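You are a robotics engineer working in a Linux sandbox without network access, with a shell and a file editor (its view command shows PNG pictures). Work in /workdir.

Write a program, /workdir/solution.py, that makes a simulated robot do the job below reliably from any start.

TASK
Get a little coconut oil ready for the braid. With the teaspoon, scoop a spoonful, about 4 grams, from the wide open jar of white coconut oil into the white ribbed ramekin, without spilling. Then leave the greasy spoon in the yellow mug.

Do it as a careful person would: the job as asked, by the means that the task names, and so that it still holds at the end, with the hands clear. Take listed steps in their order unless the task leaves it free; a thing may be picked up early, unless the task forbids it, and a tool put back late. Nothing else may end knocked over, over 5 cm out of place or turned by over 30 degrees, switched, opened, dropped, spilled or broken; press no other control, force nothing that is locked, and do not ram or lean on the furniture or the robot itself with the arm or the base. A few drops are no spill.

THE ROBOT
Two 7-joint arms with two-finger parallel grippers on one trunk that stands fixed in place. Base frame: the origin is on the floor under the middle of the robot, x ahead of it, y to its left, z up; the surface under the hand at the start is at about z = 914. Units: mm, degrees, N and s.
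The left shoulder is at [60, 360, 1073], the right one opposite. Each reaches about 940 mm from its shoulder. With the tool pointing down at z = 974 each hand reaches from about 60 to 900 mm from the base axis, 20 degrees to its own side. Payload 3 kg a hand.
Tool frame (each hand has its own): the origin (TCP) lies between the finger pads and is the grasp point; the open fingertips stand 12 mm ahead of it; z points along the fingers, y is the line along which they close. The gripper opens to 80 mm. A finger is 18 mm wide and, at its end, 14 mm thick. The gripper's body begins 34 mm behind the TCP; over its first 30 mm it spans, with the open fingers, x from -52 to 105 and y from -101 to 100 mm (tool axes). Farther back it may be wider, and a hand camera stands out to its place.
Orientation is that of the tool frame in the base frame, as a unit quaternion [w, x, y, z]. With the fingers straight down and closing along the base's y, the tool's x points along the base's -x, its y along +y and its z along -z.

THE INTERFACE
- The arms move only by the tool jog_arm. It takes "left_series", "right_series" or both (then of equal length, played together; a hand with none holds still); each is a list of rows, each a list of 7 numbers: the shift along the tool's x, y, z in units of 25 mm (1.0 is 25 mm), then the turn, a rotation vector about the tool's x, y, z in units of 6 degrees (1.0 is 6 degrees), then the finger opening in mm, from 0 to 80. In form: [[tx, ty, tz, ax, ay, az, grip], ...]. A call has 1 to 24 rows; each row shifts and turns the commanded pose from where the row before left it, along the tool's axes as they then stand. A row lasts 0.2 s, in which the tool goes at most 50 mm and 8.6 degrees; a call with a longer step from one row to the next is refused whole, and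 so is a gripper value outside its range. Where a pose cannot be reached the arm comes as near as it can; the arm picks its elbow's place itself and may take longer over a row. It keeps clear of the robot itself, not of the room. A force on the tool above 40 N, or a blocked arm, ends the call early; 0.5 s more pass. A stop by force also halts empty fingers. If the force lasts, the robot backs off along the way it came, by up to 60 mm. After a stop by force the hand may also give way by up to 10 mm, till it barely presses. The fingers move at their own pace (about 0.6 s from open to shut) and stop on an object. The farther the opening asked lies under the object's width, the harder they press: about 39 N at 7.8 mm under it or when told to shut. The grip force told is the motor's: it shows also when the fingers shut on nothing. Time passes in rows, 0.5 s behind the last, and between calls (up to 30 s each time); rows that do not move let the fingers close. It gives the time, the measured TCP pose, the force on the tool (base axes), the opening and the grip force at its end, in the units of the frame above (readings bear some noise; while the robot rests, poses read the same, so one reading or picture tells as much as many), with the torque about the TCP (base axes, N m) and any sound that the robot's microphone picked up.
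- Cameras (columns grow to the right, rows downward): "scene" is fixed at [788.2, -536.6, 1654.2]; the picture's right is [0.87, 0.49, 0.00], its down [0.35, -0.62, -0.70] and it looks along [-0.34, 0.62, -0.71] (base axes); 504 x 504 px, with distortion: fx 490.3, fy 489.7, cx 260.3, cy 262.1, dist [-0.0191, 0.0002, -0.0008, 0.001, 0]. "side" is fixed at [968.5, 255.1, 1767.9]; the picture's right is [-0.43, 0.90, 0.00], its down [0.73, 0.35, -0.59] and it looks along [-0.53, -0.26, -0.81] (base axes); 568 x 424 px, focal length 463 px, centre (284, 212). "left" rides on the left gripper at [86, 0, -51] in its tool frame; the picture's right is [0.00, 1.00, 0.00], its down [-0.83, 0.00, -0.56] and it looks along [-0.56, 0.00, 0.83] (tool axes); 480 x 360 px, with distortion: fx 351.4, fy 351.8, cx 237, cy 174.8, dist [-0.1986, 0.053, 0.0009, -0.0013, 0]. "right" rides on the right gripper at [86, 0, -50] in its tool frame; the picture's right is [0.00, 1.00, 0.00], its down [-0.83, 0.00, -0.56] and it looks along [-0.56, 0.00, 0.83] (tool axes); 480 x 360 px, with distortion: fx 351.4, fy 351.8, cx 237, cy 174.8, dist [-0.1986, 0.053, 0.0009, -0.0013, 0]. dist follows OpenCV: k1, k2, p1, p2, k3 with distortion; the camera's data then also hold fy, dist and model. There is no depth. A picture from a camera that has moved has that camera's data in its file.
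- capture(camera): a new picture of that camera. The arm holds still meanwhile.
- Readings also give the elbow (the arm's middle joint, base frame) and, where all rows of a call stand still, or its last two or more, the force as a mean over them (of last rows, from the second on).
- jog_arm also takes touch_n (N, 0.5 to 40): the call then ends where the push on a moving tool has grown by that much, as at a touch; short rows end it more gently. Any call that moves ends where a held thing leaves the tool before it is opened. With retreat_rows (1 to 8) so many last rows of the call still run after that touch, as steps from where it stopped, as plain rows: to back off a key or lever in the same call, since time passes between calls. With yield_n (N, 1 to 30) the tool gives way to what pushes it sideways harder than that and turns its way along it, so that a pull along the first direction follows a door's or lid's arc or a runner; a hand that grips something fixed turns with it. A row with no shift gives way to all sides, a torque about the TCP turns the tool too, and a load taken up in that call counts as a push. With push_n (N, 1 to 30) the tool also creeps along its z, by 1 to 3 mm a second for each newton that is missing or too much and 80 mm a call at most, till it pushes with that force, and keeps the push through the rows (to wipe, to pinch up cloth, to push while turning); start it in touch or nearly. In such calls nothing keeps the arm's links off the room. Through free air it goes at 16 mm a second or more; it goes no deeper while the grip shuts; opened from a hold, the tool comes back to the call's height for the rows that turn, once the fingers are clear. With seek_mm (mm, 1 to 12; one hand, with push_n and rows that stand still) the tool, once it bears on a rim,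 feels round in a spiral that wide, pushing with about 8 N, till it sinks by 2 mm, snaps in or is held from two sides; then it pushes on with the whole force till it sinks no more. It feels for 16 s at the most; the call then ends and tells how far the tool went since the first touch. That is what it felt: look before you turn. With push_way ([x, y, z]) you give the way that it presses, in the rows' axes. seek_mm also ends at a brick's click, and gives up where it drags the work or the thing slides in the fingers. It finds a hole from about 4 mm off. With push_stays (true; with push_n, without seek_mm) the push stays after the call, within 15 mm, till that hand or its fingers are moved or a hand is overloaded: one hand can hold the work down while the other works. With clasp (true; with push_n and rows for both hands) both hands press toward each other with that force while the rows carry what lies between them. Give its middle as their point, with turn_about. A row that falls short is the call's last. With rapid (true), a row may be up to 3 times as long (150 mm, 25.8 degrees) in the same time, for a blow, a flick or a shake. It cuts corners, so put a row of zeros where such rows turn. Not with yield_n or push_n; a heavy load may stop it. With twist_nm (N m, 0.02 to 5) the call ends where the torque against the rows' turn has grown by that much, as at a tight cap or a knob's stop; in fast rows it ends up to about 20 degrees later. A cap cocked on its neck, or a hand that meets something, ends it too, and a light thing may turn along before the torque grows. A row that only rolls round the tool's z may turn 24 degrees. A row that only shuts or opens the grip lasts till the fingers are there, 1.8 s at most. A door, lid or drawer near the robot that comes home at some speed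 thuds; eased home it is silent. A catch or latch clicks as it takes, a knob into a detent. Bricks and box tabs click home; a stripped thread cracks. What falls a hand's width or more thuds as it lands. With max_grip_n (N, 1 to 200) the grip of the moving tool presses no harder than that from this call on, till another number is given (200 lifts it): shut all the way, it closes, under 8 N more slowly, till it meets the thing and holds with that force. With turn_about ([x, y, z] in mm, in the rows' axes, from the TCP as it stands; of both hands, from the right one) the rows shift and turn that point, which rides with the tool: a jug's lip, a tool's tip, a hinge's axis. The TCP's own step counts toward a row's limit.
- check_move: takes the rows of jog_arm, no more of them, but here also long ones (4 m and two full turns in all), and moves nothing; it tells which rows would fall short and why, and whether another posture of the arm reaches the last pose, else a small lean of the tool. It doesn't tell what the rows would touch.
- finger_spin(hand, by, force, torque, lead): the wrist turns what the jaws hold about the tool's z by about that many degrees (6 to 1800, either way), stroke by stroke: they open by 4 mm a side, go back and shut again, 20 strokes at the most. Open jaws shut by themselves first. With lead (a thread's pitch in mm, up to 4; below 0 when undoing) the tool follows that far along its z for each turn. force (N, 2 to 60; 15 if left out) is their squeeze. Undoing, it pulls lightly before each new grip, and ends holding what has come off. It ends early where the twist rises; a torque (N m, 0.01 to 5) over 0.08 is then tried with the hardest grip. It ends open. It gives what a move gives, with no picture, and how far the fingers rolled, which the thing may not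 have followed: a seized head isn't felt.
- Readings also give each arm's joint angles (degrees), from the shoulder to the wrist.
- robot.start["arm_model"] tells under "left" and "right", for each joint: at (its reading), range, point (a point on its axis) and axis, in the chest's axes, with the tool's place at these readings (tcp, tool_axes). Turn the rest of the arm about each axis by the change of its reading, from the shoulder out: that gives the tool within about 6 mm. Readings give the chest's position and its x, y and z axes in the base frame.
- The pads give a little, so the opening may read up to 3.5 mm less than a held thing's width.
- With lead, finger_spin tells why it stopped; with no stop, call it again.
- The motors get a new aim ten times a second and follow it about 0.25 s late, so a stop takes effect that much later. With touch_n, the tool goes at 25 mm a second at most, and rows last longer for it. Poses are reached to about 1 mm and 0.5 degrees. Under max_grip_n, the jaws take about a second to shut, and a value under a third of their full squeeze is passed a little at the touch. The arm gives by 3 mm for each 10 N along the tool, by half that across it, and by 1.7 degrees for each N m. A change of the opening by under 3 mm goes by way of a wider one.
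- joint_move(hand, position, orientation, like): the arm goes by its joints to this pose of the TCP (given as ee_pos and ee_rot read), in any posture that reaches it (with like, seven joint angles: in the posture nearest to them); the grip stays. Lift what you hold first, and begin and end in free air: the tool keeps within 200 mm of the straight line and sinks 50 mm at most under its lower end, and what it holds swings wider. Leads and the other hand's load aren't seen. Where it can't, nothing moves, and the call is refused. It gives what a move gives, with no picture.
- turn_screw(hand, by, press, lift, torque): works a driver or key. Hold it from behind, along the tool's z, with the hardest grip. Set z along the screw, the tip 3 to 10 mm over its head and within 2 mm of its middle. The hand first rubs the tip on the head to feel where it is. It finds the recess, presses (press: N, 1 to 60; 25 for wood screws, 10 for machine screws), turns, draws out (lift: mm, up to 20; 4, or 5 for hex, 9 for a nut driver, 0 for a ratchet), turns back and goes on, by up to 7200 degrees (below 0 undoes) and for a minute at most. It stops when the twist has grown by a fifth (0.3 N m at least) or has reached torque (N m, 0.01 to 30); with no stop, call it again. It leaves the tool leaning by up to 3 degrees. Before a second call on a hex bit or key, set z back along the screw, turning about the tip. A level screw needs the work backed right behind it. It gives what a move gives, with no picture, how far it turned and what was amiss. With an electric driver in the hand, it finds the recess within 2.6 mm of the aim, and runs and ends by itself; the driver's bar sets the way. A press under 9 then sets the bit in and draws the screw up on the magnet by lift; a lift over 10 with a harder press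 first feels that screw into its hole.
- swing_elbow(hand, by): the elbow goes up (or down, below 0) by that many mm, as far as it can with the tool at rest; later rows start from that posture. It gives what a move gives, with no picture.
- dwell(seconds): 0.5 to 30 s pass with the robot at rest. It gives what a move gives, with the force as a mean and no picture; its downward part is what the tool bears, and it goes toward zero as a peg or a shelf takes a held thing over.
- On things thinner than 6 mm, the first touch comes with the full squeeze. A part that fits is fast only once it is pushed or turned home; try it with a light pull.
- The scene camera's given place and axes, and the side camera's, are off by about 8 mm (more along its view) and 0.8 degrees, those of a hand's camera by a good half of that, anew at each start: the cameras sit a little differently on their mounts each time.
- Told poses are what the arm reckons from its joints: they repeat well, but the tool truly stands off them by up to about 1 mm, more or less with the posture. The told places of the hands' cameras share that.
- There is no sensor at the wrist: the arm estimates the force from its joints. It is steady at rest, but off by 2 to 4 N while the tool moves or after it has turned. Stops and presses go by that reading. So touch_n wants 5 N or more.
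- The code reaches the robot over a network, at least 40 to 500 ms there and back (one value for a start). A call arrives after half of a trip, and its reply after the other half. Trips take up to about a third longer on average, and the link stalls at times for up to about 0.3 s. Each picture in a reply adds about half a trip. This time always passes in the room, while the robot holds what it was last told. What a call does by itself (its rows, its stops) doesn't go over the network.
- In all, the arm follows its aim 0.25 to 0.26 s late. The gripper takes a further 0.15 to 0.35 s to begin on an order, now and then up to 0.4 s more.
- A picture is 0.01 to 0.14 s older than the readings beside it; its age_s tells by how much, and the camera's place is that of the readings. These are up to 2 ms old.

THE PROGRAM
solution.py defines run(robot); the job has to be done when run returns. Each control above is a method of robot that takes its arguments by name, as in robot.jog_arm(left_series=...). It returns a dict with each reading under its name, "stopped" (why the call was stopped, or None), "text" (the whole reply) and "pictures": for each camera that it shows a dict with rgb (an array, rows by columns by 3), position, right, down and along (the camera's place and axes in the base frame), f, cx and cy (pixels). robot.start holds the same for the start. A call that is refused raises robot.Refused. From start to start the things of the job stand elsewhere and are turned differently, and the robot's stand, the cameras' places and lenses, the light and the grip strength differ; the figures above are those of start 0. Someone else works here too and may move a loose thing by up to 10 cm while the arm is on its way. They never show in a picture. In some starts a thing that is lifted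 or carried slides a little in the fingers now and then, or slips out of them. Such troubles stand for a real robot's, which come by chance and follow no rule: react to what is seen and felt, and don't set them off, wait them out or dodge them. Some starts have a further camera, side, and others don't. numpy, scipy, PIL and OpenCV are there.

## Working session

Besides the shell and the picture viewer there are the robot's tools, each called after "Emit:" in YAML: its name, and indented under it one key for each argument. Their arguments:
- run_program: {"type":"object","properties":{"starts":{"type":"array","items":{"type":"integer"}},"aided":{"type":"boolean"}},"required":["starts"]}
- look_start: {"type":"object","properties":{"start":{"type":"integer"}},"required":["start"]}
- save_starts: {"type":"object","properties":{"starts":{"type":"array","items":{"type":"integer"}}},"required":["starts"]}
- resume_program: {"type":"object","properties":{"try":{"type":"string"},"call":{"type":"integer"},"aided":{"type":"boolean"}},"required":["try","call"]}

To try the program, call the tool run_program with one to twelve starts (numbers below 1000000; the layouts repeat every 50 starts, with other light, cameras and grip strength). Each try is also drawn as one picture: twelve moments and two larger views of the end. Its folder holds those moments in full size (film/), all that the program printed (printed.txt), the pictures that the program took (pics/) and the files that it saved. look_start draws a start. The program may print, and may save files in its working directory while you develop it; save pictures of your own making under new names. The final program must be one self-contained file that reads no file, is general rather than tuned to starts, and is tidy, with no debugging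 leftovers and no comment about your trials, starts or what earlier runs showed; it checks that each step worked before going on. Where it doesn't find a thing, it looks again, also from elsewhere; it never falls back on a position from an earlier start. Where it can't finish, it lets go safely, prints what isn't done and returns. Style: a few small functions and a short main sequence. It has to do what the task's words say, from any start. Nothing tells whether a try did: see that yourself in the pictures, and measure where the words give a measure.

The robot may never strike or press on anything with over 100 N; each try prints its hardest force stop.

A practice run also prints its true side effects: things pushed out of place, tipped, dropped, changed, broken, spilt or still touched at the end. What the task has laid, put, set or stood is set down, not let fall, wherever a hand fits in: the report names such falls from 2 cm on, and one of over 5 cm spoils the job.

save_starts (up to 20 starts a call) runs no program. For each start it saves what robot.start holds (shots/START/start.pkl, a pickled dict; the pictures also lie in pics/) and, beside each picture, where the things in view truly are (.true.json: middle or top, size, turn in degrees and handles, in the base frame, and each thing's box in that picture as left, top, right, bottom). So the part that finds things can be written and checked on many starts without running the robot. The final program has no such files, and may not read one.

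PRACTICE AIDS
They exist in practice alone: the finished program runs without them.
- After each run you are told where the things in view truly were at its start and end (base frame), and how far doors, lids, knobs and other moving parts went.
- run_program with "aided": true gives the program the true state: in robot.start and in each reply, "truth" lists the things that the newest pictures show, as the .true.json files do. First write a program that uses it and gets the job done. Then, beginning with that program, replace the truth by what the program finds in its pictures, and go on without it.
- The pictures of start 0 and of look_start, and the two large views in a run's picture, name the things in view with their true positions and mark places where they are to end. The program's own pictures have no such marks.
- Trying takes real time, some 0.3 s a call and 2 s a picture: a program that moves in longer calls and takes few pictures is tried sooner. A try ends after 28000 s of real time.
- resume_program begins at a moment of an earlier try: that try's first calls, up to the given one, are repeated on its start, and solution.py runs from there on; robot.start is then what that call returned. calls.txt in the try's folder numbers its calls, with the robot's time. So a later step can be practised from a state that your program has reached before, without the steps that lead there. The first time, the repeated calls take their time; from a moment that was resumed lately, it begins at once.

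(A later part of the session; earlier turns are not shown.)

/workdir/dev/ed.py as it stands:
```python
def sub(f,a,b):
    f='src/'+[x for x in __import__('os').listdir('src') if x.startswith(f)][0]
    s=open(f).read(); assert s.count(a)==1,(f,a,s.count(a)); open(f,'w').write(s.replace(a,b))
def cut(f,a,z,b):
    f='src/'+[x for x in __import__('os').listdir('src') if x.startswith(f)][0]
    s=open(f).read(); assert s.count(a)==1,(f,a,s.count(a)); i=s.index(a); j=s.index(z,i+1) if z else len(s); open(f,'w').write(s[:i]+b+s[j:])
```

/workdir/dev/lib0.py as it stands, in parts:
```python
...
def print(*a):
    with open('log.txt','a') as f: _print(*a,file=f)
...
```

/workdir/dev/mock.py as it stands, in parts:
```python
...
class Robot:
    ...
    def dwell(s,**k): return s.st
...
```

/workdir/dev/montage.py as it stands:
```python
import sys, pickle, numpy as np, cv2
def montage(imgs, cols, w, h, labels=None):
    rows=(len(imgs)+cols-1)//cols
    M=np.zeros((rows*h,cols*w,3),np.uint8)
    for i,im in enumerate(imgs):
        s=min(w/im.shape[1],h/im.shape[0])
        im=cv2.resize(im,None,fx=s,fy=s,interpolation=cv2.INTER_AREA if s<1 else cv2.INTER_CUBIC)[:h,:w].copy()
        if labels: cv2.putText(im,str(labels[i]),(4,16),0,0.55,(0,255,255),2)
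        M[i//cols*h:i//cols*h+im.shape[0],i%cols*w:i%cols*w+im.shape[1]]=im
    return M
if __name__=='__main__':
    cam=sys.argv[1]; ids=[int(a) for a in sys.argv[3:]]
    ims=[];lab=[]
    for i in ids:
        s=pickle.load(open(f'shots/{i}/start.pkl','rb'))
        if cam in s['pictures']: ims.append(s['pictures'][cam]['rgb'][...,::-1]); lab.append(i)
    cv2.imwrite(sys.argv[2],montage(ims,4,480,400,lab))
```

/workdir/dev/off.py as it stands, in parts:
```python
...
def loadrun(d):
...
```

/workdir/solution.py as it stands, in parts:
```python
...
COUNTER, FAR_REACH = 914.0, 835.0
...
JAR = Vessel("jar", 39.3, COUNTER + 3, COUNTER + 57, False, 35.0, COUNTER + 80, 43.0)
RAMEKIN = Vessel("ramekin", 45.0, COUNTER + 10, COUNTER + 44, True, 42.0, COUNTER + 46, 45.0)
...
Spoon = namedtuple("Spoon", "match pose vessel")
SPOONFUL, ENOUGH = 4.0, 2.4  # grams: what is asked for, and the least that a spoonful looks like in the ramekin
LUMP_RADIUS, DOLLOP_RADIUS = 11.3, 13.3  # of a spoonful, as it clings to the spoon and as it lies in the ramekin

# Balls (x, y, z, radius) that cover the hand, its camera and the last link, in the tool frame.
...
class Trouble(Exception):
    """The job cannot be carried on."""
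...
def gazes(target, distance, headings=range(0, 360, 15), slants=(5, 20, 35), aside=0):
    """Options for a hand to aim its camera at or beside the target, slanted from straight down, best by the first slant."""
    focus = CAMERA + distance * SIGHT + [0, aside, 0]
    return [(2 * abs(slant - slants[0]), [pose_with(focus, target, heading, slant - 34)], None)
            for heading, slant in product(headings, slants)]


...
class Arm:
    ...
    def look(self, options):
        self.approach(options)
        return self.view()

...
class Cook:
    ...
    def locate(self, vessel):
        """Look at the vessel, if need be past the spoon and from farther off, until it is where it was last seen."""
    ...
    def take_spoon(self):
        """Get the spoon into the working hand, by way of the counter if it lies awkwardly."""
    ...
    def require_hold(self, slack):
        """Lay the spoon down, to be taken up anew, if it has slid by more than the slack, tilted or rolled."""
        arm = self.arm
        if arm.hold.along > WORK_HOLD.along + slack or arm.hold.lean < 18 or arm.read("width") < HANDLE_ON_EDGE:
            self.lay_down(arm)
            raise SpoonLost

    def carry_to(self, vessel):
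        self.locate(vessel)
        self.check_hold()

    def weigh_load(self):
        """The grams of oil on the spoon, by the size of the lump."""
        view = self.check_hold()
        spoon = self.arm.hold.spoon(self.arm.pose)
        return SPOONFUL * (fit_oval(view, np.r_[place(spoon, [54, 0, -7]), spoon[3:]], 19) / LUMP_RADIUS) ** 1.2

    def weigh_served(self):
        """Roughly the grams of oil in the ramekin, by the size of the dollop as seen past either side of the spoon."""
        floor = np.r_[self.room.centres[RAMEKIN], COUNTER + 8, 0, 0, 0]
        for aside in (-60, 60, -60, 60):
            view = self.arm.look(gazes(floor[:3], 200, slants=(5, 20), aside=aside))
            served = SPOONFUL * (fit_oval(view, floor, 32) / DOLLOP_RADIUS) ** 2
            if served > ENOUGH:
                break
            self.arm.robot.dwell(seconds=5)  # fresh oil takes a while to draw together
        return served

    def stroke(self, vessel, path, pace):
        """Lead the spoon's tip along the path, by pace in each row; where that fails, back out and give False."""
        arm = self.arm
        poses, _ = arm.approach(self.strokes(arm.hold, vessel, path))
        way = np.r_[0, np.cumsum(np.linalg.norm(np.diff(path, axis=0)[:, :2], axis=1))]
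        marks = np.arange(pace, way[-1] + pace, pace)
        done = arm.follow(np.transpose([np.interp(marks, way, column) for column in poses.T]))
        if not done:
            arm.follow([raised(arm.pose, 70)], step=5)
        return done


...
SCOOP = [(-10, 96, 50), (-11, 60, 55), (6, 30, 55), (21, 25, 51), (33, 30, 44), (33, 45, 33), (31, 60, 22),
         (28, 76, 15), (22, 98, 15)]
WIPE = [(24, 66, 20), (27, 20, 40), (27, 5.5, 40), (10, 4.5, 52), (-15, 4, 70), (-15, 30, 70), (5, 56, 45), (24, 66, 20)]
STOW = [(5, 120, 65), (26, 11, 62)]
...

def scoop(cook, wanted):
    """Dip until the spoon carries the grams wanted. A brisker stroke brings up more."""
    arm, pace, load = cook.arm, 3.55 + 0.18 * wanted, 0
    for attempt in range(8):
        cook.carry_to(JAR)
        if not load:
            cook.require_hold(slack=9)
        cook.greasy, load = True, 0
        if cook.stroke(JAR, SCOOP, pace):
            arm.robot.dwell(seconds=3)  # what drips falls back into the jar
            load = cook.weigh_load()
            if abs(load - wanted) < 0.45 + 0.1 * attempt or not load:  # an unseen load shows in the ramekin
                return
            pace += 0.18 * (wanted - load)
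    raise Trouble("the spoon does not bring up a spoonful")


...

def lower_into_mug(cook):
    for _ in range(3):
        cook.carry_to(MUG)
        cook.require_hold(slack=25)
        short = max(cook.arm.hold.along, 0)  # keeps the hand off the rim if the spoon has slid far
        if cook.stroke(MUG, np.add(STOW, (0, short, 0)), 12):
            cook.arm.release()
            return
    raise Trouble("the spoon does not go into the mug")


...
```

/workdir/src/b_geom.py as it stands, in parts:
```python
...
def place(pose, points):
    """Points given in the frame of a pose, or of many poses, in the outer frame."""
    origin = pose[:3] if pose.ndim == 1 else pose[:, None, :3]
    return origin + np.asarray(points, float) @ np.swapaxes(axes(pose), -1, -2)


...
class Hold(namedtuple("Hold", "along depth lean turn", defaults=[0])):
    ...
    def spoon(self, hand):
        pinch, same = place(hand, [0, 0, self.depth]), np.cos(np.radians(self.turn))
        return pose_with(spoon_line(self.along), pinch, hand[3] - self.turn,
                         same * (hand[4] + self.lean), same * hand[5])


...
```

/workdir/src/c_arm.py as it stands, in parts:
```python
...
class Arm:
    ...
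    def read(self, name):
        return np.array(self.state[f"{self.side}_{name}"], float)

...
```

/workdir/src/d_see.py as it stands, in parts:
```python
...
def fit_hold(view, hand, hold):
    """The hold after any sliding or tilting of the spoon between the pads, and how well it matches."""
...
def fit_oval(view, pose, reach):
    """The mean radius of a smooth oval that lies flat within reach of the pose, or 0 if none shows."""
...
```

```bash
cd /workdir && cat dev/ed.py dev/dbg1.py dev/peek.py dev/sh.sh dev/mock.py dev/dn.py dev/dm.py dev/dz.py; cat dev/resume.py; ls dev
```

```text
def sub(f,a,b):
    f='src/'+[x for x in __import__('os').listdir('src') if x.startswith(f)][0]
    s=open(f).read(); assert s.count(a)==1,(f,a,s.count(a)); open(f,'w').write(s.replace(a,b))
def cut(f,a,z,b):
    f='src/'+[x for x in __import__('os').listdir('src') if x.startswith(f)][0]
    s=open(f).read(); assert s.count(a)==1,(f,a,s.count(a)); i=s.index(a); j=s.index(z,i+1) if z else len(s); open(f,'w').write(s[:i]+b+s[j:])

import json, pickle, traceback, time as _time
_print=print
def _fmt(v):
    if isinstance(v,np.ndarray): return np.round(v,1).tolist()
    if isinstance(v,(float,np.floating)): return round(float(v),2)
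    if isinstance(v,Vessel): return v.name
    if isinstance(v,Arm): return v.side
    if isinstance(v,tuple): return tuple(_fmt(x) for x in v)
    if isinstance(v,list): return f'[{len(v)}]'
    if isinstance(v,(str,int,bool,np.bool_,type(None))): return v
    return type(v).__name__
def log(*a):
    with open('log.txt','a') as f: _print(*[v if isinstance(v,list) else _fmt(v) for v in a],file=f)
DATA=[]; SPY=[None]; TAG=['start']
class Spy:
    def __init__(s,robot):
        s._r=robot; s.start=robot.start; s.Refused=robot.Refused; s.truth={}; s.n=0; s.t=0; s._note(robot.start); SPY[0]=s
    def _note(s,r):
        for t in r.get('truth',[]):
            o=s.truth.get(t['name'])
            if o and t['name'] not in('teaspoon','hair lock') and 'centre' in t and np.abs(np.subtract(o['centre'],t['centre'])).max()>2: log('MOVED',t['name'],o['centre'],t['centre'])
            s.truth[t['name']]=t
    def __getattr__(s,name):
        def call(**kw):
            r=getattr(s._r,name)(**kw); s._note(r); s.n+=1
            side='left' if 'left_series' in kw else 'right'
            if name=='jog_arm':
                s.t=r['time_s']
                q=r[side+'_ee_rot']; e=Rotation.from_quat([*q[1:],q[0]]).as_euler('ZYX',degrees=True)
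                log('   ',s.n,side[0],r['time_s'],len(kw[side+'_series']),[round(v) for v in r[side+'_ee_pos']],[round(v) for v in e[:2]],'w',r[side+'_width'],'F',[round(v) for v in r[side+'_wrist_force']],'e',round(r[side+'_elbow'][1]),'q',[round(v) for v in r[side+'_joint angles']])
                if r['stopped']: log('STOP',s.n,r['stopped'][:110])
                for k in r:
                    if 'sound' in k or 'heard' in k: log('SOUND',k,str(r[k]))
            elif name=='swing_elbow': log('    swing',s.n,r['time_s'],r[kw['hand']+'_elbow'],r[kw['hand']+'_ee_pos'],r['stopped'],r['text'][:90].replace('\n',' '))
            elif name=='check_move':
                if 'fall short' in r['text']: log('  check',s.n,r['text'][:160])
            return r
        return call
    def centre(s,v):
        t=s.truth.get({'jar':'coconut oil jar','ramekin':'oil dish','mug':'mug'}[v.name])
        if not t: return np.zeros(2)
        c=np.array(t['centre'][:2])
        return c-18.5*direction(float(t['yaw']))[:2] if v.name=='mug' else c
    def spoon(s):
        t=s.truth.get('teaspoon'); return t and f"true {t['centre']} yaw {t['yaw']} tilt {t.get('tilt')}"
def _wrap(name,after):
    f=globals()[name]
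    def g(*a,**k):
        r=f(*a,**k); after(r,*a,**k); return r
    globals()[name]=g
_wrap('fit_vessel',lambda r,views,v,g: log(' vessel',v,r[0],'match',r[1],'err',r[0]-SPY[0].centre(v)))
_wrap('fit_spoon',lambda r,*a,**k: log(' spoon',r,'mid',place(r.pose,[0,0,-7]),SPY[0].spoon()))
_wrap('fit_propped',lambda r,*a,**k: log(' propped',r,'mid',place(r.pose,[0,0,-7]),SPY[0].spoon()))
LAST=[None]
_wrap('best_fit',lambda r,*a: LAST.__setitem__(0,r))
_wrap('fit_oval',lambda r,*a: log(' lump',r,LAST[0]))
_wrap('refit_spoon',lambda r,*a,**k: log(' refit',r.match,r.pose,SPY[0].spoon()))
_wrap('aligned_mount',lambda r,m,*a: log(' align',np.round(Rotation.from_matrix(r.axes@m.axes.T).as_rotvec(degrees=True),2).tolist(),r.origin))
_wrap('fit_hold',lambda r,view,hand,hold: log(' hold',r[0][:3],'match',r[1],'mid',place(r[0].spoon(hand),[0,0,-7]),r[0].spoon(hand)[3:],SPY[0].spoon()))
def _trace(owner,name):
    f=getattr(owner,name) if owner else globals()[name]
    def g(*a,**k):
        log('>',name,*[_fmt(v) for v in a[1:]],'call',SPY[0].n); TAG.append(name+''.join('_'+v.name for v in a if isinstance(v,Vessel)))
        try: return f(*a,**k)
        finally: TAG.pop()
    setattr(owner,name,g) if owner else globals().update({name:g})
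for _n in 'survey locate find_spoon grasp lay_down check_hold press_level turn_over drag_clear serve_oil stow_spoon scoop wipe weigh let_go weigh_served sees_spoon_in'.split():
    if hasattr(Cook,_n): _trace(Cook,_n)
    elif _n in globals(): _trace(None,_n)
_view=Arm.view
def _rec(a,pic,tag): DATA.append(dict(tag=tag,n=SPY[0].n,side=a.side,pic=pic,pos=a.read('ee_pos'),rot=a.read('ee_rot'),width=a.read('width'),truth=dict(SPY[0].truth),hold=a.hold and tuple(a.hold),mount=tuple(a.mount),centres={v.name:c for v,c in a.room.centres.items()}))
def _v(a,*p,**k):
    v=_view(a,*p,**k); _rec(a,v.lens,TAG[-1]); return v
Arm.view=_v
_init=Arm.__init__
def _i(a,*p): _init(a,*p); _rec(a,a.state['pictures'][a.side],'start')
Arm.__init__=_i
_choose=Arm.choose
def _c(a,o):
    r=_choose(a,o)
    if r[0] is None or r[1] is not None: log(' chose',a,r[1],'effort',r[0] is not None and a.effort(r[0]))
    return r
Arm.choose=_c
_run=run
def run(robot):
    try: _run(Spy(robot))
    except Exception: log(traceback.format_exc()); raise
    finally: log('END',SPY[0].t,SPY[0].spoon()); pickle.dump(DATA,open('data.pkl','wb'))
_stow=stow_spoon
def stow_spoon(cook):
    _stow(cook)
    cook.locate(RAMEKIN); c=cook.room.centres
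    with suppress(Trouble): cook.arm.look(gazes([*c[RAMEKIN],COUNTER+12],190,slants=(36,)))
    cook.arm.look(gazes([*(c[JAR]+c[RAMEKIN]+c[MUG])/3,COUNTER],380))
#!/bin/bash
for d in "$@"; do echo "== $d"; dev/lg.sh $d | grep -E "lump|hold \(|STOP|SOUND|MOVED|chose.*\([0-9]+,-?[0-9]+\)|None|propped|find|press|lay_down|grasp|check [0-9]|wipe|scoop|weigh|stow|Error" | sed -E 's/ hold \(([-0-9]+)[.0-9]*,[^,]*,([0-9]+).*/h\1\/\2/; s/ lump ([0-9.]+) .*,([-0-9.]+)\)/L\1(\2)/; s/ chose [a-z]* (\(.*\)) effort ([0-9]+).*/\1e\2/; s/ propped \(([0-9.]+).*/P\1/; s/ spoon \(([0-9.]+).*/S\1/; s/ \[[0-9]+\]//; s/ call /@/; s/^> /|/' | cut -c1-60 | tr '\n' ' '; echo; done
"""kinematic mock with perfect perception, for the logic and the planner"""
import sys,pickle,glob,json,traceback
exec(''.join(open(f).read() for f in sorted(glob.glob('src/*.py'))))
np.set_printoptions(precision=0,suppress=True,linewidth=200)
S0=pickle.load(open('shots/0/start.pkl','rb'))
class Refused(Exception): pass
class FakeView:
    def __init__(s,*a): pass
    def set_mount(s,m): pass
View=FakeView
camera_mount=lambda *a:None; aligned_mount=lambda *a:None
fit_vessel=lambda views,v,g:(W['c'][v],0.8); microwave_front=lambda v:W['mw']
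def fit_spoon(*a,**k): return Spoon(0.8,W['spoon'].copy(),None)
fit_propped=lambda views,v,c:Spoon(0.6,W['spoon'].copy(),v)
fit_oval=lambda v,p,reach:13. if reach>25 else 10.7*(np.linalg.norm(p[:2]-W['c'][JAR])<40)
def refit_spoon(v,s):
    p=W['spoon'].copy(); p[3]=s.pose[3]+wrap(p[3]-s.pose[3]); return s._replace(pose=p,match=0.8)
fit_hold=lambda v,h,hold:(hold,0.7)
class Robot:
    Refused=Refused
    def __init__(s): s.start=dict(S0); s.st=dict(S0); s.n=0; s.rows=0
    def capture(s,camera): return {'pictures':{camera:None}}
    def dwell(s,**k): return s.st
    def go(s,kw,move):
        side='left' if 'left_series' in kw else 'right'; rows=kw[side+'_series']; arm=W['cook'].arms[side=='right']
        if not 1<=len(rows)<=24: raise Refused('rows')
        p=np.array(s.st[side+'_ee_pos']); R=Rotation.from_quat(np.roll(s.st[side+'_ee_rot'],-1)); short=False; q7=s.st[side+'_joint angles'][6]
        for r in np.array(rows):
            if move and (np.linalg.norm(r[:3])>2 or np.linalg.norm(r[3:6])*6>8.6): raise Refused('long')
            p=p+R.apply(r[:3]*25); R=R*Rotation.from_rotvec(r[3:6]*6,degrees=True)
            pose=np.r_[p,Rotation.from_matrix(R.as_matrix()*[1,-1,-1]).as_euler('ZXY',degrees=True)[[0,2,1]]]; po=arm.posture(pose); po=Posture(po.hand,*[x[0] for x in po[1:]])
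            if po.span>724: short=True
            if move:
                W['gap']=min(W['gap'],W['room'].gap(po.hand)); W['fore']=min(W.get('fore',999),W['room'].gap(forearm_balls(po.elbow,po.wrist))); W['span']=max(W['span'],po.span); W['bend']=min(W['bend'],po.bend)
                q7+=wrap(po.twist-45-q7); W['twist']=max(W['twist'],abs(q7+45))
        if not move: return {side+' hand would fall short':1} if short else {}
        s.rows+=len(rows)+4; g=rows[-1][6]
        s.st=dict(s.st,**{side+'_ee_pos':p,side+'_ee_rot':np.roll(R.as_quat(),1),side+'_width':max(g,6) if arm.hold else g,side+'_joint angles':[0]*6+[q7],'stopped':None,side+'_elbow':po.elbow})
        if arm.hold: W['spoon']=arm.hold.spoon(pose)
        if kw.get('max_grip_n',200)<10:
            W['flipped']=False; W['spoon']=pose_with(spoon_line(-45),np.r_[pose[:2],917],pose[3]+180,0.); W['spoon'][2]=914
        return s.st
    def jog_arm(s,**kw): return s.go(kw,True)
    def check_move(s,**kw): return s.go(kw,False)
_i=Cook.__init__
def i(c,r): W['cook']=c; _i(c,r)
Cook.__init__=i
for n in ('grasp','lay_down','turn_over','drag_clear'):
    if hasattr(Cook,n):
        def w(c,*a,f=getattr(Cook,n),n=n): W['log']+=n[0]+c.arm.side[0].upper()+' '; return f(c,*a)
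        setattr(Cook,n,w)
def layout(k):
    T={}
    for f in glob.glob(f'shots/{k}/pics/*.true.json'):
        for t in json.load(open(f))['things']: T[t['name']]=t
    c={JAR:np.array(T['coconut oil jar']['centre'][:2]),RAMEKIN:np.array(T['oil dish']['centre'][:2]),MUG:np.array(T['mug']['centre'][:2])-18.5*direction(float(T['mug']['yaw']))[:2]}
    mw=[t['centre'][1] for n,t in T.items() if ' key' in n]
    return dict(c=c,mw=mw[0] if mw else -398,spoon=np.r_[T['teaspoon']['centre'][:2],914,T['teaspoon']['yaw'],0,0],flipped=False)
def trial(L,name):
    global W
    W=dict(L,gap=99,span=0,twist=0,bend=180,log=''); W['room']=Room(); W['room'].centres=dict(L['c']); W['room'].microwave=L['mw']; r=Robot()
    try: run(r)
    except Exception: traceback.print_exc()
    print(name,W['log'],W['cook'].arm.side,f"gap {W['gap']:.0f} fore {W['fore']:.0f} span {W['span']:.0f} twist {W['twist']:.0f} bend {W['bend']:.0f} t {r.rows*0.2:.0f}",flush=True)
if __name__=='__main__':
    for k in sys.argv[2:]: trial(dict(layout(int(k)),flipped=sys.argv[1]=='f'),k)
import sys,cv2,pickle
sys.path.insert(0,'dev')
from montage import montage
cols=int(sys.argv[1]); sc=float(sys.argv[2]); ims=[];lab=[]
for a in sys.argv[3:]:
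    d,r=a.split(':'); R=[[int(x) for x in p.split('-')] for p in r.split(',')]; d='runs/'+d.replace('_','_start')
    for e in pickle.load(open(d+'/data.pkl','rb')):
        if any(p[0]<=e['n']<=p[-1] for p in R): ims.append(e['pic']['rgb'][...,::-1]); lab.append(a.split(':')[0]+f" {e['n']} "+e['tag'])
cv2.imwrite('tmp/m.png',montage(ims,cols,int(480*sc),int(360*sc),lab))
import sys,cv2,pickle,glob
sys.path.insert(0,'dev')
from montage import montage
cols=int(sys.argv[1]); sc=float(sys.argv[2]); tags=sys.argv[3].split(','); ims=[];lab=[]
for d in sys.argv[4:]:
    for e in pickle.load(open(d+'/data.pkl','rb')):
        if e['tag'] in tags or tags==['all']: ims.append(e['pic']['rgb'][...,::-1]); lab.append(d.split('/')[1].replace('start','')+' '+e['tag'])
cv2.imwrite('tmp/m.png',montage(ims,cols,int(480*sc),int(360*sc),lab))
import sys,cv2,pickle
sys.path.insert(0,'dev')
from montage import montage
cols=int(sys.argv[1]); sc=float(sys.argv[2]); ims=[];lab=[]
for a in sys.argv[3:]:
    d,r=a.split(':'); R=[[int(x) for x in p.split('-')] for p in r.split(',')]; d='runs/'+d.replace('_','_start')
    for e in pickle.load(open(d+'/data.pkl','rb')):
        if any(p[0]<=e['n']<=p[-1] for p in R) and e['hold']: ims.append(e['pic']['rgb'][10:210,160:320,::-1]); lab.append(a.split(':')[0]+f" {e['n']}")
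cv2.imwrite('tmp/m.png',montage(ims,cols,int(160*sc),int(200*sc),lab))
import pickle as _pk
def resumed(robot,d,call):
    D=[e for e in _pk.load(open(f'/workdir/runs/{d}/data.pkl','rb')) if e['n']<=call]
    S0=_pk.load(open('/workdir/shots/0/start.pkl','rb'))
    robot.start={**S0,**robot.start,'pictures':S0['pictures']}
    cook=Cook(robot)
    for a in cook.arms: a.mount=Frame(*[e for e in D if e['side']==a.side][-1]['mount'])
    e=D[-1]; cook.arm=cook.arms[e['side']=='right']; cook.room.centres={v:e['centres'][v.name] for v in (JAR,RAMEKIN,MUG)}; cook.room.microwave=-345
    cook.spoon=Spoon(1,np.zeros(6),None)
    if e['hold']: cook.arm.hold=Hold(*e['hold'][:4]); cook.arm.opening=0.; cook.check_hold()
    return cook
cam.py
crop.py
dbg0.py
dbg1.py
dm.py
dn.py
dry.py
dw.py
dz.py
e1.py
e10.py
e11.py
e12.py
e13.py
e14.py
e15.py
e2.py
e3.py
e4.py
e5.py
e6.py
e7.py
e8.py
e9.py
ed.py
flip.py
last.sh
layouts.py
lg.sh
lib0.py
mklump.py
mock.py
montage.py
mp.py
off.py
peek.py
peek0.py
resume.py
sh.sh
t1.py
t10.py
t11.py
t12.py
t13.py
t14.py
t15.py
t16.py
t17.py
t18.py
t19.py
t2.py
t20.py
t21.py
t22.py
t23.py
t24.py
t25.py
t26.py
t27.py
t28.py
t29.py
t3.py
t30.py
t31.py
t32.py
t33.py
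t34.py
t4.py
t5.py
t6.py
t7.py
t8.py
t9.py
x1.py
x2.py
x3.py
```

```bash
cd /workdir && cat dev/t31.py dev/off.py dev/lg.sh; ls runs | tail -40
```

```text
exec(open('dev/off.py').read())
_bf=best_fit; L=[None]
def best_fit(*a):
    L[0]=_bf(*a); return L[0]
for d in sys.argv[1:]:
    last=None; print(d)
    for e in loadrun(d):
        if e.get('hold') and e['tag'] not in('locate_jar','locate_ramekin','locate_mug','weigh_served'):
            h,m=fit_hold(e['bare'],e['hand'],e['hold']); sp=h.spoon(e['hand']); b=place(sp,[54,0,-7])
            r=fit_oval(e['bare'],np.r_[b,sp[3:]],19); o,m=L[0]
            mv=(b-last)@axes(sp) if last is not None else 0; last=b
            if r: print(' ',e['n'],e['tag'],'r',round(r,1),'at',o[:2],'moved',mv,'pitch',round(sp[4]),'head',round(sp[3]))
import sys,pickle,glob,time,os
sys.path.insert(0,'dev')
from montage import montage
exec(''.join(open(f).read() for f in sorted(glob.glob('src/*.py'))))
np.set_printoptions(precision=1,suppress=True,linewidth=200)
NAMES={'jar':'coconut oil jar','ramekin':'oil dish','mug':'mug'}
def rot(e): return Rotation.from_quat(np.roll(e['rot'],-1))
def centre(e,v):
    t=e['truth'][NAMES[v.name]]; c=np.array(t['centre'][:2])
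    return c-18.5*direction(float(t['yaw']))[:2] if v.name=='mug' else c
def loadrun(d):
    D=pickle.load(open(d+'/data.pkl','rb')); M={}
    for e in D:
        R=rot(e); tool=Frame(e['pos'],R.as_matrix())
        if 'mount' in e: M[e['side']]=Frame(*e['mount'])
        elif e['tag']=='start': M[e['side']]=camera_mount(e['pic'],tool,e['width'])
        e['mount']=M[e['side']]
        e['hand']=np.r_[e['pos'],Rotation.from_matrix(R.as_matrix()*[1,-1,-1]).as_euler('ZXY',degrees=True)[[0,2,1]]]
        if e.get('hold'): e['hold']=Hold(*e['hold'][:4]) if len(e['hold'])>3 else Hold(-12,8,*e['hold'][1:])
        balls=finger_balls(e['hand'],e['width'])
        e['bare']=View(e['pic'],tool,e['mount'],balls)
        if e.get('hold'): balls=np.vstack([balls,spoon_balls(e['hold'].spoon(e['hand']))])
        e['view']=View(e['pic'],tool,e['mount'],balls)
    return D
def draw(e,pts,im=None,col=(255,0,0),view='view',z=2):
    if im is None: im=cv2.resize(e['pic']['rgb'][...,::-1],None,fx=z,fy=z,interpolation=cv2.INTER_CUBIC)
    for p in e[view].pixels(np.array(pts,float).reshape(-1,3)):
        if np.abs(p).max()<5000: cv2.circle(im,(int((p[0]+.5)*z),int((p[1]+.5)*z)),1,col,-1)
    return im

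def outline(sp,fl=False):
    p=np.linspace(-68.5,70.5,40); return np.vstack([place(sp,spoon_line(p)+np.outer(g*spoon_half_width(p),[0,1,0])) for g in (-1,1)])
#!/bin/bash
grep -v -e "^    " -e "hair lock" $1/log.txt | sed 's/np.float64(\([-0-9.]*\))/\1/g; s/\.0\([],) ]\)/\1/g; s/, /,/g' | cut -c1-${W:-170}
021_start10
021_start12
021_start3
021_start7
021_start8
022_start12
022_start5
022_start7
022_start8
023_start2
023_start4
023_start9
024_start59
025_start11
025_start12
025_start13
026_start11
027_start11
028_start11
029_start11
029_start13
029_start14
029_start15
030_start16
030_start17
030_start18
030_start65
031_start115
031_start15
032_start17
033_start17
034_start100
034_start101
034_start102
034_start103
034_start11
034_start19
035_start118
035_start68
036_start102
```

```bash
cd /workdir && cat > dev/t35.py <<'E'
exec(open('dev/off.py').read())
_bf=best_fit; L=[None]
def best_fit(*a):
    L[0]=_bf(*a); return L[0]
for d in sys.argv[1:]:
    out=[]
    for e in loadrun(d):
        if e.get('hold') and e['tag']=='check_hold':
            h,m=fit_hold(e['bare'],e['hand'],e['hold']); sp=h.spoon(e['hand'])
            s=''
            for o,re in ((54,19),(58,23)):
                r=fit_oval(e['bare'],np.r_[place(sp,[o,0,-7]),sp[3:]],re); ov,m=L[0]; s+=f' {np.sqrt(ov[2]*ov[3]):.1f}({m:.2f})' if m>0.3 else ' -'
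            out.append(f"{e['n']}:{s}")
    print(d[5:],' | '.join(out),flush=True)
E
(python dev/t35.py runs/029* runs/030* > tmp/a.txt & python dev/t35.py runs/034* runs/036* > tmp/b.txt; wait; cat tmp/a.txt tmp/b.txt)
```

```text
029_start11 
029_start13 65: - - | 71: 9.8(0.68) 9.8(0.68) | 75: 8.2(0.60) 8.2(0.60) | 80: 9.2(0.32) - | 87: - -
029_start14 47: - - | 53: 10.3(0.69) 10.3(0.69) | 57: 11.2(0.45) 8.7(0.43) | 62: - - | 69: - -
029_start15 32: - - | 38: 9.7(0.69) 9.7(0.69) | 42: 8.0(0.63) 8.0(0.63) | 48: 10.0(0.67) 10.0(0.67) | 52: 9.1(0.55) 8.6(0.56) | 57: 10.9(0.31) 10.9(0.31) | 64: - -
030_start16 49: - - | 55: 8.2(0.68) 8.2(0.68) | 59: 6.2(0.63) 6.2(0.64) | 65: 12.4(0.59) 12.5(0.59) | 69: 11.0(0.72) 11.0(0.72) | 75: 10.0(0.69) 10.1(0.69) | 79: 9.2(0.47) 9.3(0.47) | 84: - - | 107: - -
030_start17 46: - - | 52: 9.6(0.68) 9.6(0.68) | 56: 9.5(0.68) 9.5(0.68) | 62: 9.3(0.69) 9.3(0.69) | 66: 8.1(0.65) 8.1(0.66) | 72: 8.2(0.69) 8.2(0.69) | 76: 6.8(0.61) 6.8(0.62) | 82: 10.6(0.64) 10.5(0.64) | 87: 11.0(0.69) 11.1(0.69) | 92: - - | 100: - -
030_start18 35: - - | 41: 10.8(0.66) 10.9(0.66) | 46: 9.8(0.43) 9.8(0.43) | 51: - - | 59: - -
030_start65 33: - - | 39: 9.1(0.66) 9.2(0.66) | 43: 7.5(0.65) 7.5(0.65) | 49: 10.3(0.65) 10.3(0.65) | 53: 9.0(0.66) 9.0(0.66) | 58: - - | 66: - -
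034_start100 53: - - | 59: 9.8(0.68) 9.8(0.68) | 63: 9.0(0.67) 9.0(0.68) | 68: - - | 75: - -
034_start101 71: - - | 77: 9.6(0.60) 9.5(0.60) | 81: 8.9(0.64) 8.9(0.64) | 86: - - | 93: - -
034_start102 93: - - | 99: 10.5(0.63) 10.5(0.63) | 103: 11.1(0.61) 10.4(0.60) | 108: - 6.0(0.47) | 115: - -
034_start103 53: - - | 59: 9.9(0.59) 9.9(0.59) | 63: 9.3(0.52) 9.3(0.52) | 68: - - | 75: - -
034_start11 40: - - | 46: 11.9(0.56) 11.9(0.56) | 50: 10.1(0.57) 10.0(0.58) | 56: 8.7(0.65) 8.7(0.65) | 60: 7.7(0.54) 7.8(0.54) | 66: 11.0(0.59) 11.0(0.59) | 70: 12.0(0.58) 12.0(0.58) | 78: - - | 86: - - | 110: - - | 156: - - | 162: 9.9(0.55) 9.9(0.55) | 166: 10.8(0.51) 10.8(0.51) | 174: - - | 182: - - | 193: - -
034_start19 81: - - | 87: 9.0(0.62) 9.0(0.63) | 91: 7.5(0.59) 7.5(0.59) | 97: 8.4(0.62) 8.6(0.62) | 101: 7.1(0.59) 7.0(0.59) | 107: 9.8(0.67) 9.8(0.67) | 111: 10.2(0.61) 9.9(0.61) | 116: - - | 123: - -
036_start102 1: - 6.4(0.60) | 5: 5.5(0.31) 5.1(0.30) | 7: - - | 9: 5.5(0.32) 5.6(0.32) | 15: - - | 25: - -
```

```bash
cd /workdir && cat > /tmp/e.py <<'E'
exec(open('dev/ed.py').read())
sub('a','''SPOONFUL, ENOUGH = 4.0, 2.4  # grams: what is asked for, and the least that a spoonful looks like in the ramekin
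LUMP_RADIUS, DOLLOP_RADIUS = 11.3, 13.3  # of a spoonful, as it clings to the spoon and as it lies in the ramekin
''','''SPOONFUL, LUMP_RADIUS = 4.0, 11.3  # the grams asked for, and their size as they cling to the spoon
''')
sub('e','place(spoon, [54, 0, -7]), spoon[3:]], 19)','place(spoon, [58, 0, -7]), spoon[3:]], 23)')
cut('e','    def weigh_served','    def stroke(','''    def sees_dollop(self):
        """Whether a spoonful shows in the ramekin, as seen past either side of the spoon."""
        self.locate(RAMEKIN)
        floor = np.r_[self.room.centres[RAMEKIN], COUNTER + 8, 0, 0, 0]
        return any(fit_oval(self.arm.look(gazes(floor[:3], 200, slants=(slant, 20), aside=aside)), floor, 34)
                   > 0.9 * LUMP_RADIUS for slant, aside in product((5, 12), (-60, 60)))

''')
cut('e','WIPE = [','STOW = ','''WIPE = [(24, 66, 20), (27, 20, 40), (27, 5.5, 40), (10, 4.5, 52), (-15, 4, 70), (-15, 26, 70), (-3, 30, 70),
        (-3, 40, 70), (8, 56, 45), (24, 66, 20)]
''')
cut('f','def scoop(','def lower_into_mug','''def scoop(cook):
    """Dip until the spoon carries a spoonful. A brisker stroke brings up more."""
    pace, load = 4.4, 0
    for attempt in range(8):
        cook.carry_to(JAR)
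        if not load:
            cook.require_hold(slack=9)
        cook.greasy, load = True, 0
        if cook.stroke(JAR, SCOOP, pace):
            cook.arm.robot.dwell(seconds=4)  # what drips falls back into the jar
            load = cook.weigh_load()
            if abs(load - SPOONFUL) < 0.45 + 0.1 * attempt or not load:  # an unseen load shows in the ramekin
                return
            pace += 0.18 * (SPOONFUL - load)
    raise Trouble("the spoon does not bring up a spoonful")


def wipe(cook):
    """Wipe the spoon on the ramekin's floor, more firmly each time; True if its lump was seen to come off there."""
    loaded = False
    for press in (0, 1.5, 3):
        cook.locate(RAMEKIN)
        loaded |= cook.weigh_load() > 0
        if cook.stroke(RAMEKIN, np.subtract(WIPE, (0, press, 0)), 2.2) and not cook.weigh_load():
            return loaded
    return False


def serve_oil(cook):
    cook.take_spoon()
    served = cook.greasy and cook.sees_dollop()
    for _ in range(3):
        if not served:
            scoop(cook)
            served = wipe(cook) or cook.sees_dollop()
    if not served:
        raise Trouble("no oil arrives in the ramekin")
    print("A spoonful of oil is in the ramekin.")


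''')
E
python /tmp/e.py && sed -i 's/weigh_served/sees_dollop/' dev/dbg1.py && sed -i 's/|weigh|/|weigh|dollop|/' dev/sh.sh && cat > dev/build.sh <<'E'
#!/bin/bash
cd /workdir; if [ "$1" = final ]; then cat src/*.py > solution.py; else cat src/*.py dev/peek.py dev/dbg1.py > solution.py; fi
E
chmod +x dev/build.sh; dev/build.sh; (python dev/mock.py n 0 1 2 3 4 5 6 7 8 9 > tmp/a.txt & python dev/mock.py n 10 11 12 13 14 15 16 17 18 19 > tmp/b.txt; wait; cat tmp/a.txt tmp/b.txt | grep -v -e "^A spoonful" -e "^The spoon is")
```

```text
0 gL lL gR  right gap 19 fore 75 span 678 twist 106 bend 101 t 50
1 gL lL gR  right gap 27 fore 129 span 670 twist 106 bend 63 t 52
2 gR lR gR  right gap 27 fore 111 span 689 twist 106 bend 45 t 45
3 gL lL gR  right gap 27 fore 125 span 670 twist 106 bend 68 t 51
4 gL lL gR  right gap 19 fore 89 span 670 twist 106 bend 72 t 50
5 gR lR gR  right gap 27 fore 76 span 670 twist 106 bend 65 t 41
6 gL lL gR  right gap 27 fore 139 span 675 twist 115 bend 65 t 51
7 gR lR gR  right gap 27 fore 131 span 690 twist 119 bend 59 t 45
8 gL lL gR  right gap 21 fore 94 span 678 twist 106 bend 79 t 51
9 gR  right gap 27 fore 83 span 670 twist 106 bend 40 t 28
10 gR lR gR  right gap 27 fore 70 span 690 twist 113 bend 64 t 45
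11 gR  right gap 27 fore 84 span 709 twist 143 bend 76 t 27
12 gL lL gR  right gap 24 fore 78 span 670 twist 129 bend 69 t 52
13 gL lL gR  right gap 27 fore 129 span 670 twist 106 bend 72 t 50
14 gL lL gR  right gap 27 fore 111 span 670 twist 106 bend 68 t 52
15 gR  right gap 27 fore 47 span 670 twist 140 bend 41 t 26
16 gL lL gR  right gap 16 fore 128 span 670 twist 106 bend 76 t 53
17 gR lR gR  right gap 27 fore 69 span 690 twist 113 bend 66 t 43
18 gR  right gap 27 fore 69 span 690 twist 145 bend 37 t 30
19 gL lL gR  right gap 24 fore 73 span 670 twist 116 bend 68 t 51Traceback (most recent call last):
  File "/tmp/e.py", line 15, in <module>
    cut('e','WIPE = [','STOW = ','''WIPE = [(24, 66, 20), (27, 20, 40), (27, 5.5, 40), (10, 4.5, 52), (-15, 4, 70), (-15, 26, 70), (-3, 30, 70),
    ~~~^^^^^^^^^^^^^^^^^^^^^^^^^^^^^^^^^^^^^^^^^^^^^^^^^^^^^^^^^^^^^^^^^^^^^^^^^^^^^^^^^^^^^^^^^^^^^^^^^^^^^^^^^^^^^^^^^^^^^^^^^^^^^^^^^^^^^^^^^
            (-3, 40, 70), (8, 56, 45), (24, 66, 20)]
            ^^^^^^^^^^^^^^^^^^^^^^^^^^^^^^^^^^^^^^^^
    ''')
    ^^^^
  File "<string>", line 6, in cut
AssertionError: ('src/e_job.py', 'WIPE = [', 0)
chmod: cannot access 'dev/build.sh': No such file or directory
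bash: dev/build.sh: No such file or directory
Traceback (most recent call last):
  File "/workdir/dev/mock.py", line 62, in trial
    try: run(r)
         ~~~^^^
  File "<string>", line 914, in run
  File "<string>", line 782, in persist
  File "<string>", line 871, in serve_oil
NameError: name 'ENOUGH' is not defined
Traceback (most recent call last):
  File "/workdir/dev/mock.py", line 62, in trial
    try: run(r)
         ~~~^^^
  File "<string>", line 914, in run
  File "<string>", line 782, in persist
  File "<string>", line 871, in serve_oil
NameError: name 'ENOUGH' is not defined
Traceback (most recent call last):
  File "/workdir/dev/mock.py", line 62, in trial
    try: run(r)
         ~~~^^^
  File "<string>", line 914, in run
  File "<string>", line 782, in persist
  File "<string>", line 871, in serve_oil
NameError: name 'ENOUGH' is not defined
Traceback (most recent call last):
  File "/workdir/dev/mock.py", line 62, in trial
    try: run(r)
         ~~~^^^
  File "<string>", line 914, in run
  File "<string>", line 782, in persist
  File "<string>", line 871, in serve_oil
NameError: name 'ENOUGH' is not defined
Traceback (most recent call last):
  File "/workdir/dev/mock.py", line 62, in trial
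    try: run(r)
         ~~~^^^
  File "<string>", line 914, in run
  File "<string>", line 782, in persist
  File "<string>", line 871, in serve_oil
NameError: name 'ENOUGH' is not defined
Traceback (most recent call last):
  File "/workdir/dev/mock.py", line 62, in trial
    try: run(r)
         ~~~^^^
  File "<string>", line 914, in run
  File "<string>", line 782, in persist
  File "<string>", line 871, in serve_oil
NameError: name 'ENOUGH' is not defined
Traceback (most recent call last):
  File "/workdir/dev/mock.py", line 62, in trial
    try: run(r)
         ~~~^^^
  File "<string>", line 914, in run
  File "<string>", line 782, in persist
  File "<string>", line 871, in serve_oil
NameError: name 'ENOUGH' is not defined
Traceback (most recent call last):
  File "/workdir/dev/mock.py", line 62, in trial
    try: run(r)
         ~~~^^^
  File "<string>", line 914, in run
  File "<string>", line 782, in persist
  File "<string>", line 871, in serve_oil
NameError: name 'ENOUGH' is not defined
Traceback (most recent call last):
  File "/workdir/dev/mock.py", line 62, in trial
    try: run(r)
         ~~~^^^
  File "<string>", line 914, in run
  File "<string>", line 782, in persist
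  File "<string>", line 871, in serve_oil
NameError: name 'ENOUGH' is not defined
Traceback (most recent call last):
  File "/workdir/dev/mock.py", line 62, in trial
    try: run(r)
         ~~~^^^
  File "<string>", line 914, in run
  File "<string>", line 782, in persist
  File "<string>", line 871, in serve_oil
NameError: name 'ENOUGH' is not defined
Traceback (most recent call last):
  File "/workdir/dev/mock.py", line 62, in trial
    try: run(r)
         ~~~^^^
  File "<string>", line 914, in run
  File "<string>", line 782, in persist
  File "<string>", line 871, in serve_oil
NameError: name 'ENOUGH' is not defined
Traceback (most recent call last):
  File "/workdir/dev/mock.py", line 62, in trial
    try: run(r)
         ~~~^^^
  File "<string>", line 914, in run
  File "<string>", line 782, in persist
  File "<string>", line 871, in serve_oil
NameError: name 'ENOUGH' is not defined
Traceback (most recent call last):
  File "/workdir/dev/mock.py", line 62, in trial
    try: run(r)
         ~~~^^^
  File "<string>", line 914, in run
  File "<string>", line 782, in persist
  File "<string>", line 871, in serve_oil
NameError: name 'ENOUGH' is not defined
Traceback (most recent call last):
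  File "/workdir/dev/mock.py", line 62, in trial
    try: run(r)
         ~~~^^^
  File "<string>", line 914, in run
  File "<string>", line 782, in persist
  File "<string>", line 871, in serve_oil
NameError: name 'ENOUGH' is not defined
Traceback (most recent call last):
  File "/workdir/dev/mock.py", line 62, in trial
    try: run(r)
         ~~~^^^
  File "<string>", line 914, in run
  File "<string>", line 782, in persist
  File "<string>", line 871, in serve_oil
NameError: name 'ENOUGH' is not defined
Traceback (most recent call last):
  File "/workdir/dev/mock.py", line 62, in trial
    try: run(r)
         ~~~^^^
  File "<string>", line 914, in run
  File "<string>", line 782, in persist
  File "<string>", line 871, in serve_oil
NameError: name 'ENOUGH' is not defined
Traceback (most recent call last):
  File "/workdir/dev/mock.py", line 62, in trial
    try: run(r)
         ~~~^^^
  File "<string>", line 914, in run
  File "<string>", line 782, in persist
  File "<string>", line 871, in serve_oil
NameError: name 'ENOUGH' is not defined
Traceback (most recent call last):
  File "/workdir/dev/mock.py", line 62, in trial
    try: run(r)
         ~~~^^^
  File "<string>", line 914, in run
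  File "<string>", line 782, in persist
  File "<string>", line 871, in serve_oil
NameError: name 'ENOUGH' is not defined
Traceback (most recent call last):
  File "/workdir/dev/mock.py", line 62, in trial
    try: run(r)
         ~~~^^^
  File "<string>", line 914, in run
  File "<string>", line 782, in persist
  File "<string>", line 871, in serve_oil
NameError: name 'ENOUGH' is not defined
Traceback (most recent call last):
  File "/workdir/dev/mock.py", line 62, in trial
    try: run(r)
         ~~~^^^
  File "<string>", line 914, in run
  File "<string>", line 782, in persist
  File "<string>", line 871, in serve_oil
NameError: name 'ENOUGH' is not defined
```

```bash
cd /workdir && python - <<'E'
s=open('/tmp/e.py').read()
i=s.index("cut('e','WIPE = [")
exec("exec(open('dev/ed.py').read())\n"+s[i:].replace("cut('e','WIPE","cut('f','WIPE")+"sub('e','floor, 34)','floor, 32)')\n")
E
sed -i 's/weigh_served/sees_dollop/' dev/dbg1.py; sed -i 's/|weigh|/|weigh|dollop|/' dev/sh.sh; cat > dev/build.sh <<'E'
#!/bin/bash
cd /workdir; if [ "$1" = final ]; then cat src/*.py > solution.py; else cat src/*.py dev/peek.py dev/dbg1.py > solution.py; fi
E
chmod +x dev/build.sh; dev/build.sh; (python dev/mock.py n 0 1 2 3 4 5 6 7 8 9 > tmp/a.txt 2>&1 & python dev/mock.py n 10 11 12 13 14 15 16 17 18 19 > tmp/b.txt 2>&1; wait; cat tmp/a.txt tmp/b.txt | grep -v -e "^A spoonful" -e "^The spoon is" | head -24)
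```

```text
0 gL lL gR  right gap 9 fore 70 span 690 twist 120 bend 52 t 121
1 gL lL gR  right gap 9 fore 83 span 670 twist 106 bend 57 t 116
2 gR lR gR  right gap 9 fore 39 span 689 twist 122 bend 45 t 106
3 gL lL gR  right gap 9 fore 45 span 691 twist 126 bend 58 t 126
4 gL lL gR  right gap 9 fore 83 span 690 twist 106 bend 55 t 116
5 gR lR gR  right gap 3 fore 30 span 684 twist 106 bend 63 t 104
6 gL lL gR  right gap 9 fore 54 span 675 twist 138 bend 54 t 123
7 gR lR gR  right gap 9 fore 29 span 691 twist 144 bend 56 t 118
8 gL lL gR  right gap 9 fore 69 span 690 twist 122 bend 56 t 118
9 gR  right gap 9 fore 72 span 690 twist 106 bend 40 t 99
10 gR lR gR  right gap 9 fore 67 span 690 twist 116 bend 55 t 112
11 gR  right gap 9 fore 33 span 709 twist 143 bend 49 t 110
12 gL lL gR  right gap 9 fore 73 span 719 twist 129 bend 56 t 124
13 gL lL gR  right gap 9 fore 53 span 670 twist 118 bend 55 t 116
14 gL lL gR  right gap 9 fore 81 span 670 twist 106 bend 60 t 114
15 gR  right gap 9 fore 47 span 690 twist 140 bend 41 t 94
16 gL lL gR  right gap 9 fore 59 span 690 twist 122 bend 58 t 122
17 gR lR gR  right gap 9 fore 37 span 720 twist 122 bend 57 t 123
18 gR  right gap 9 fore 41 span 691 twist 145 bend 30 t 106
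19 gL lL gR  right gap 9 fore 73 span 670 twist 119 bend 53 t 120
```

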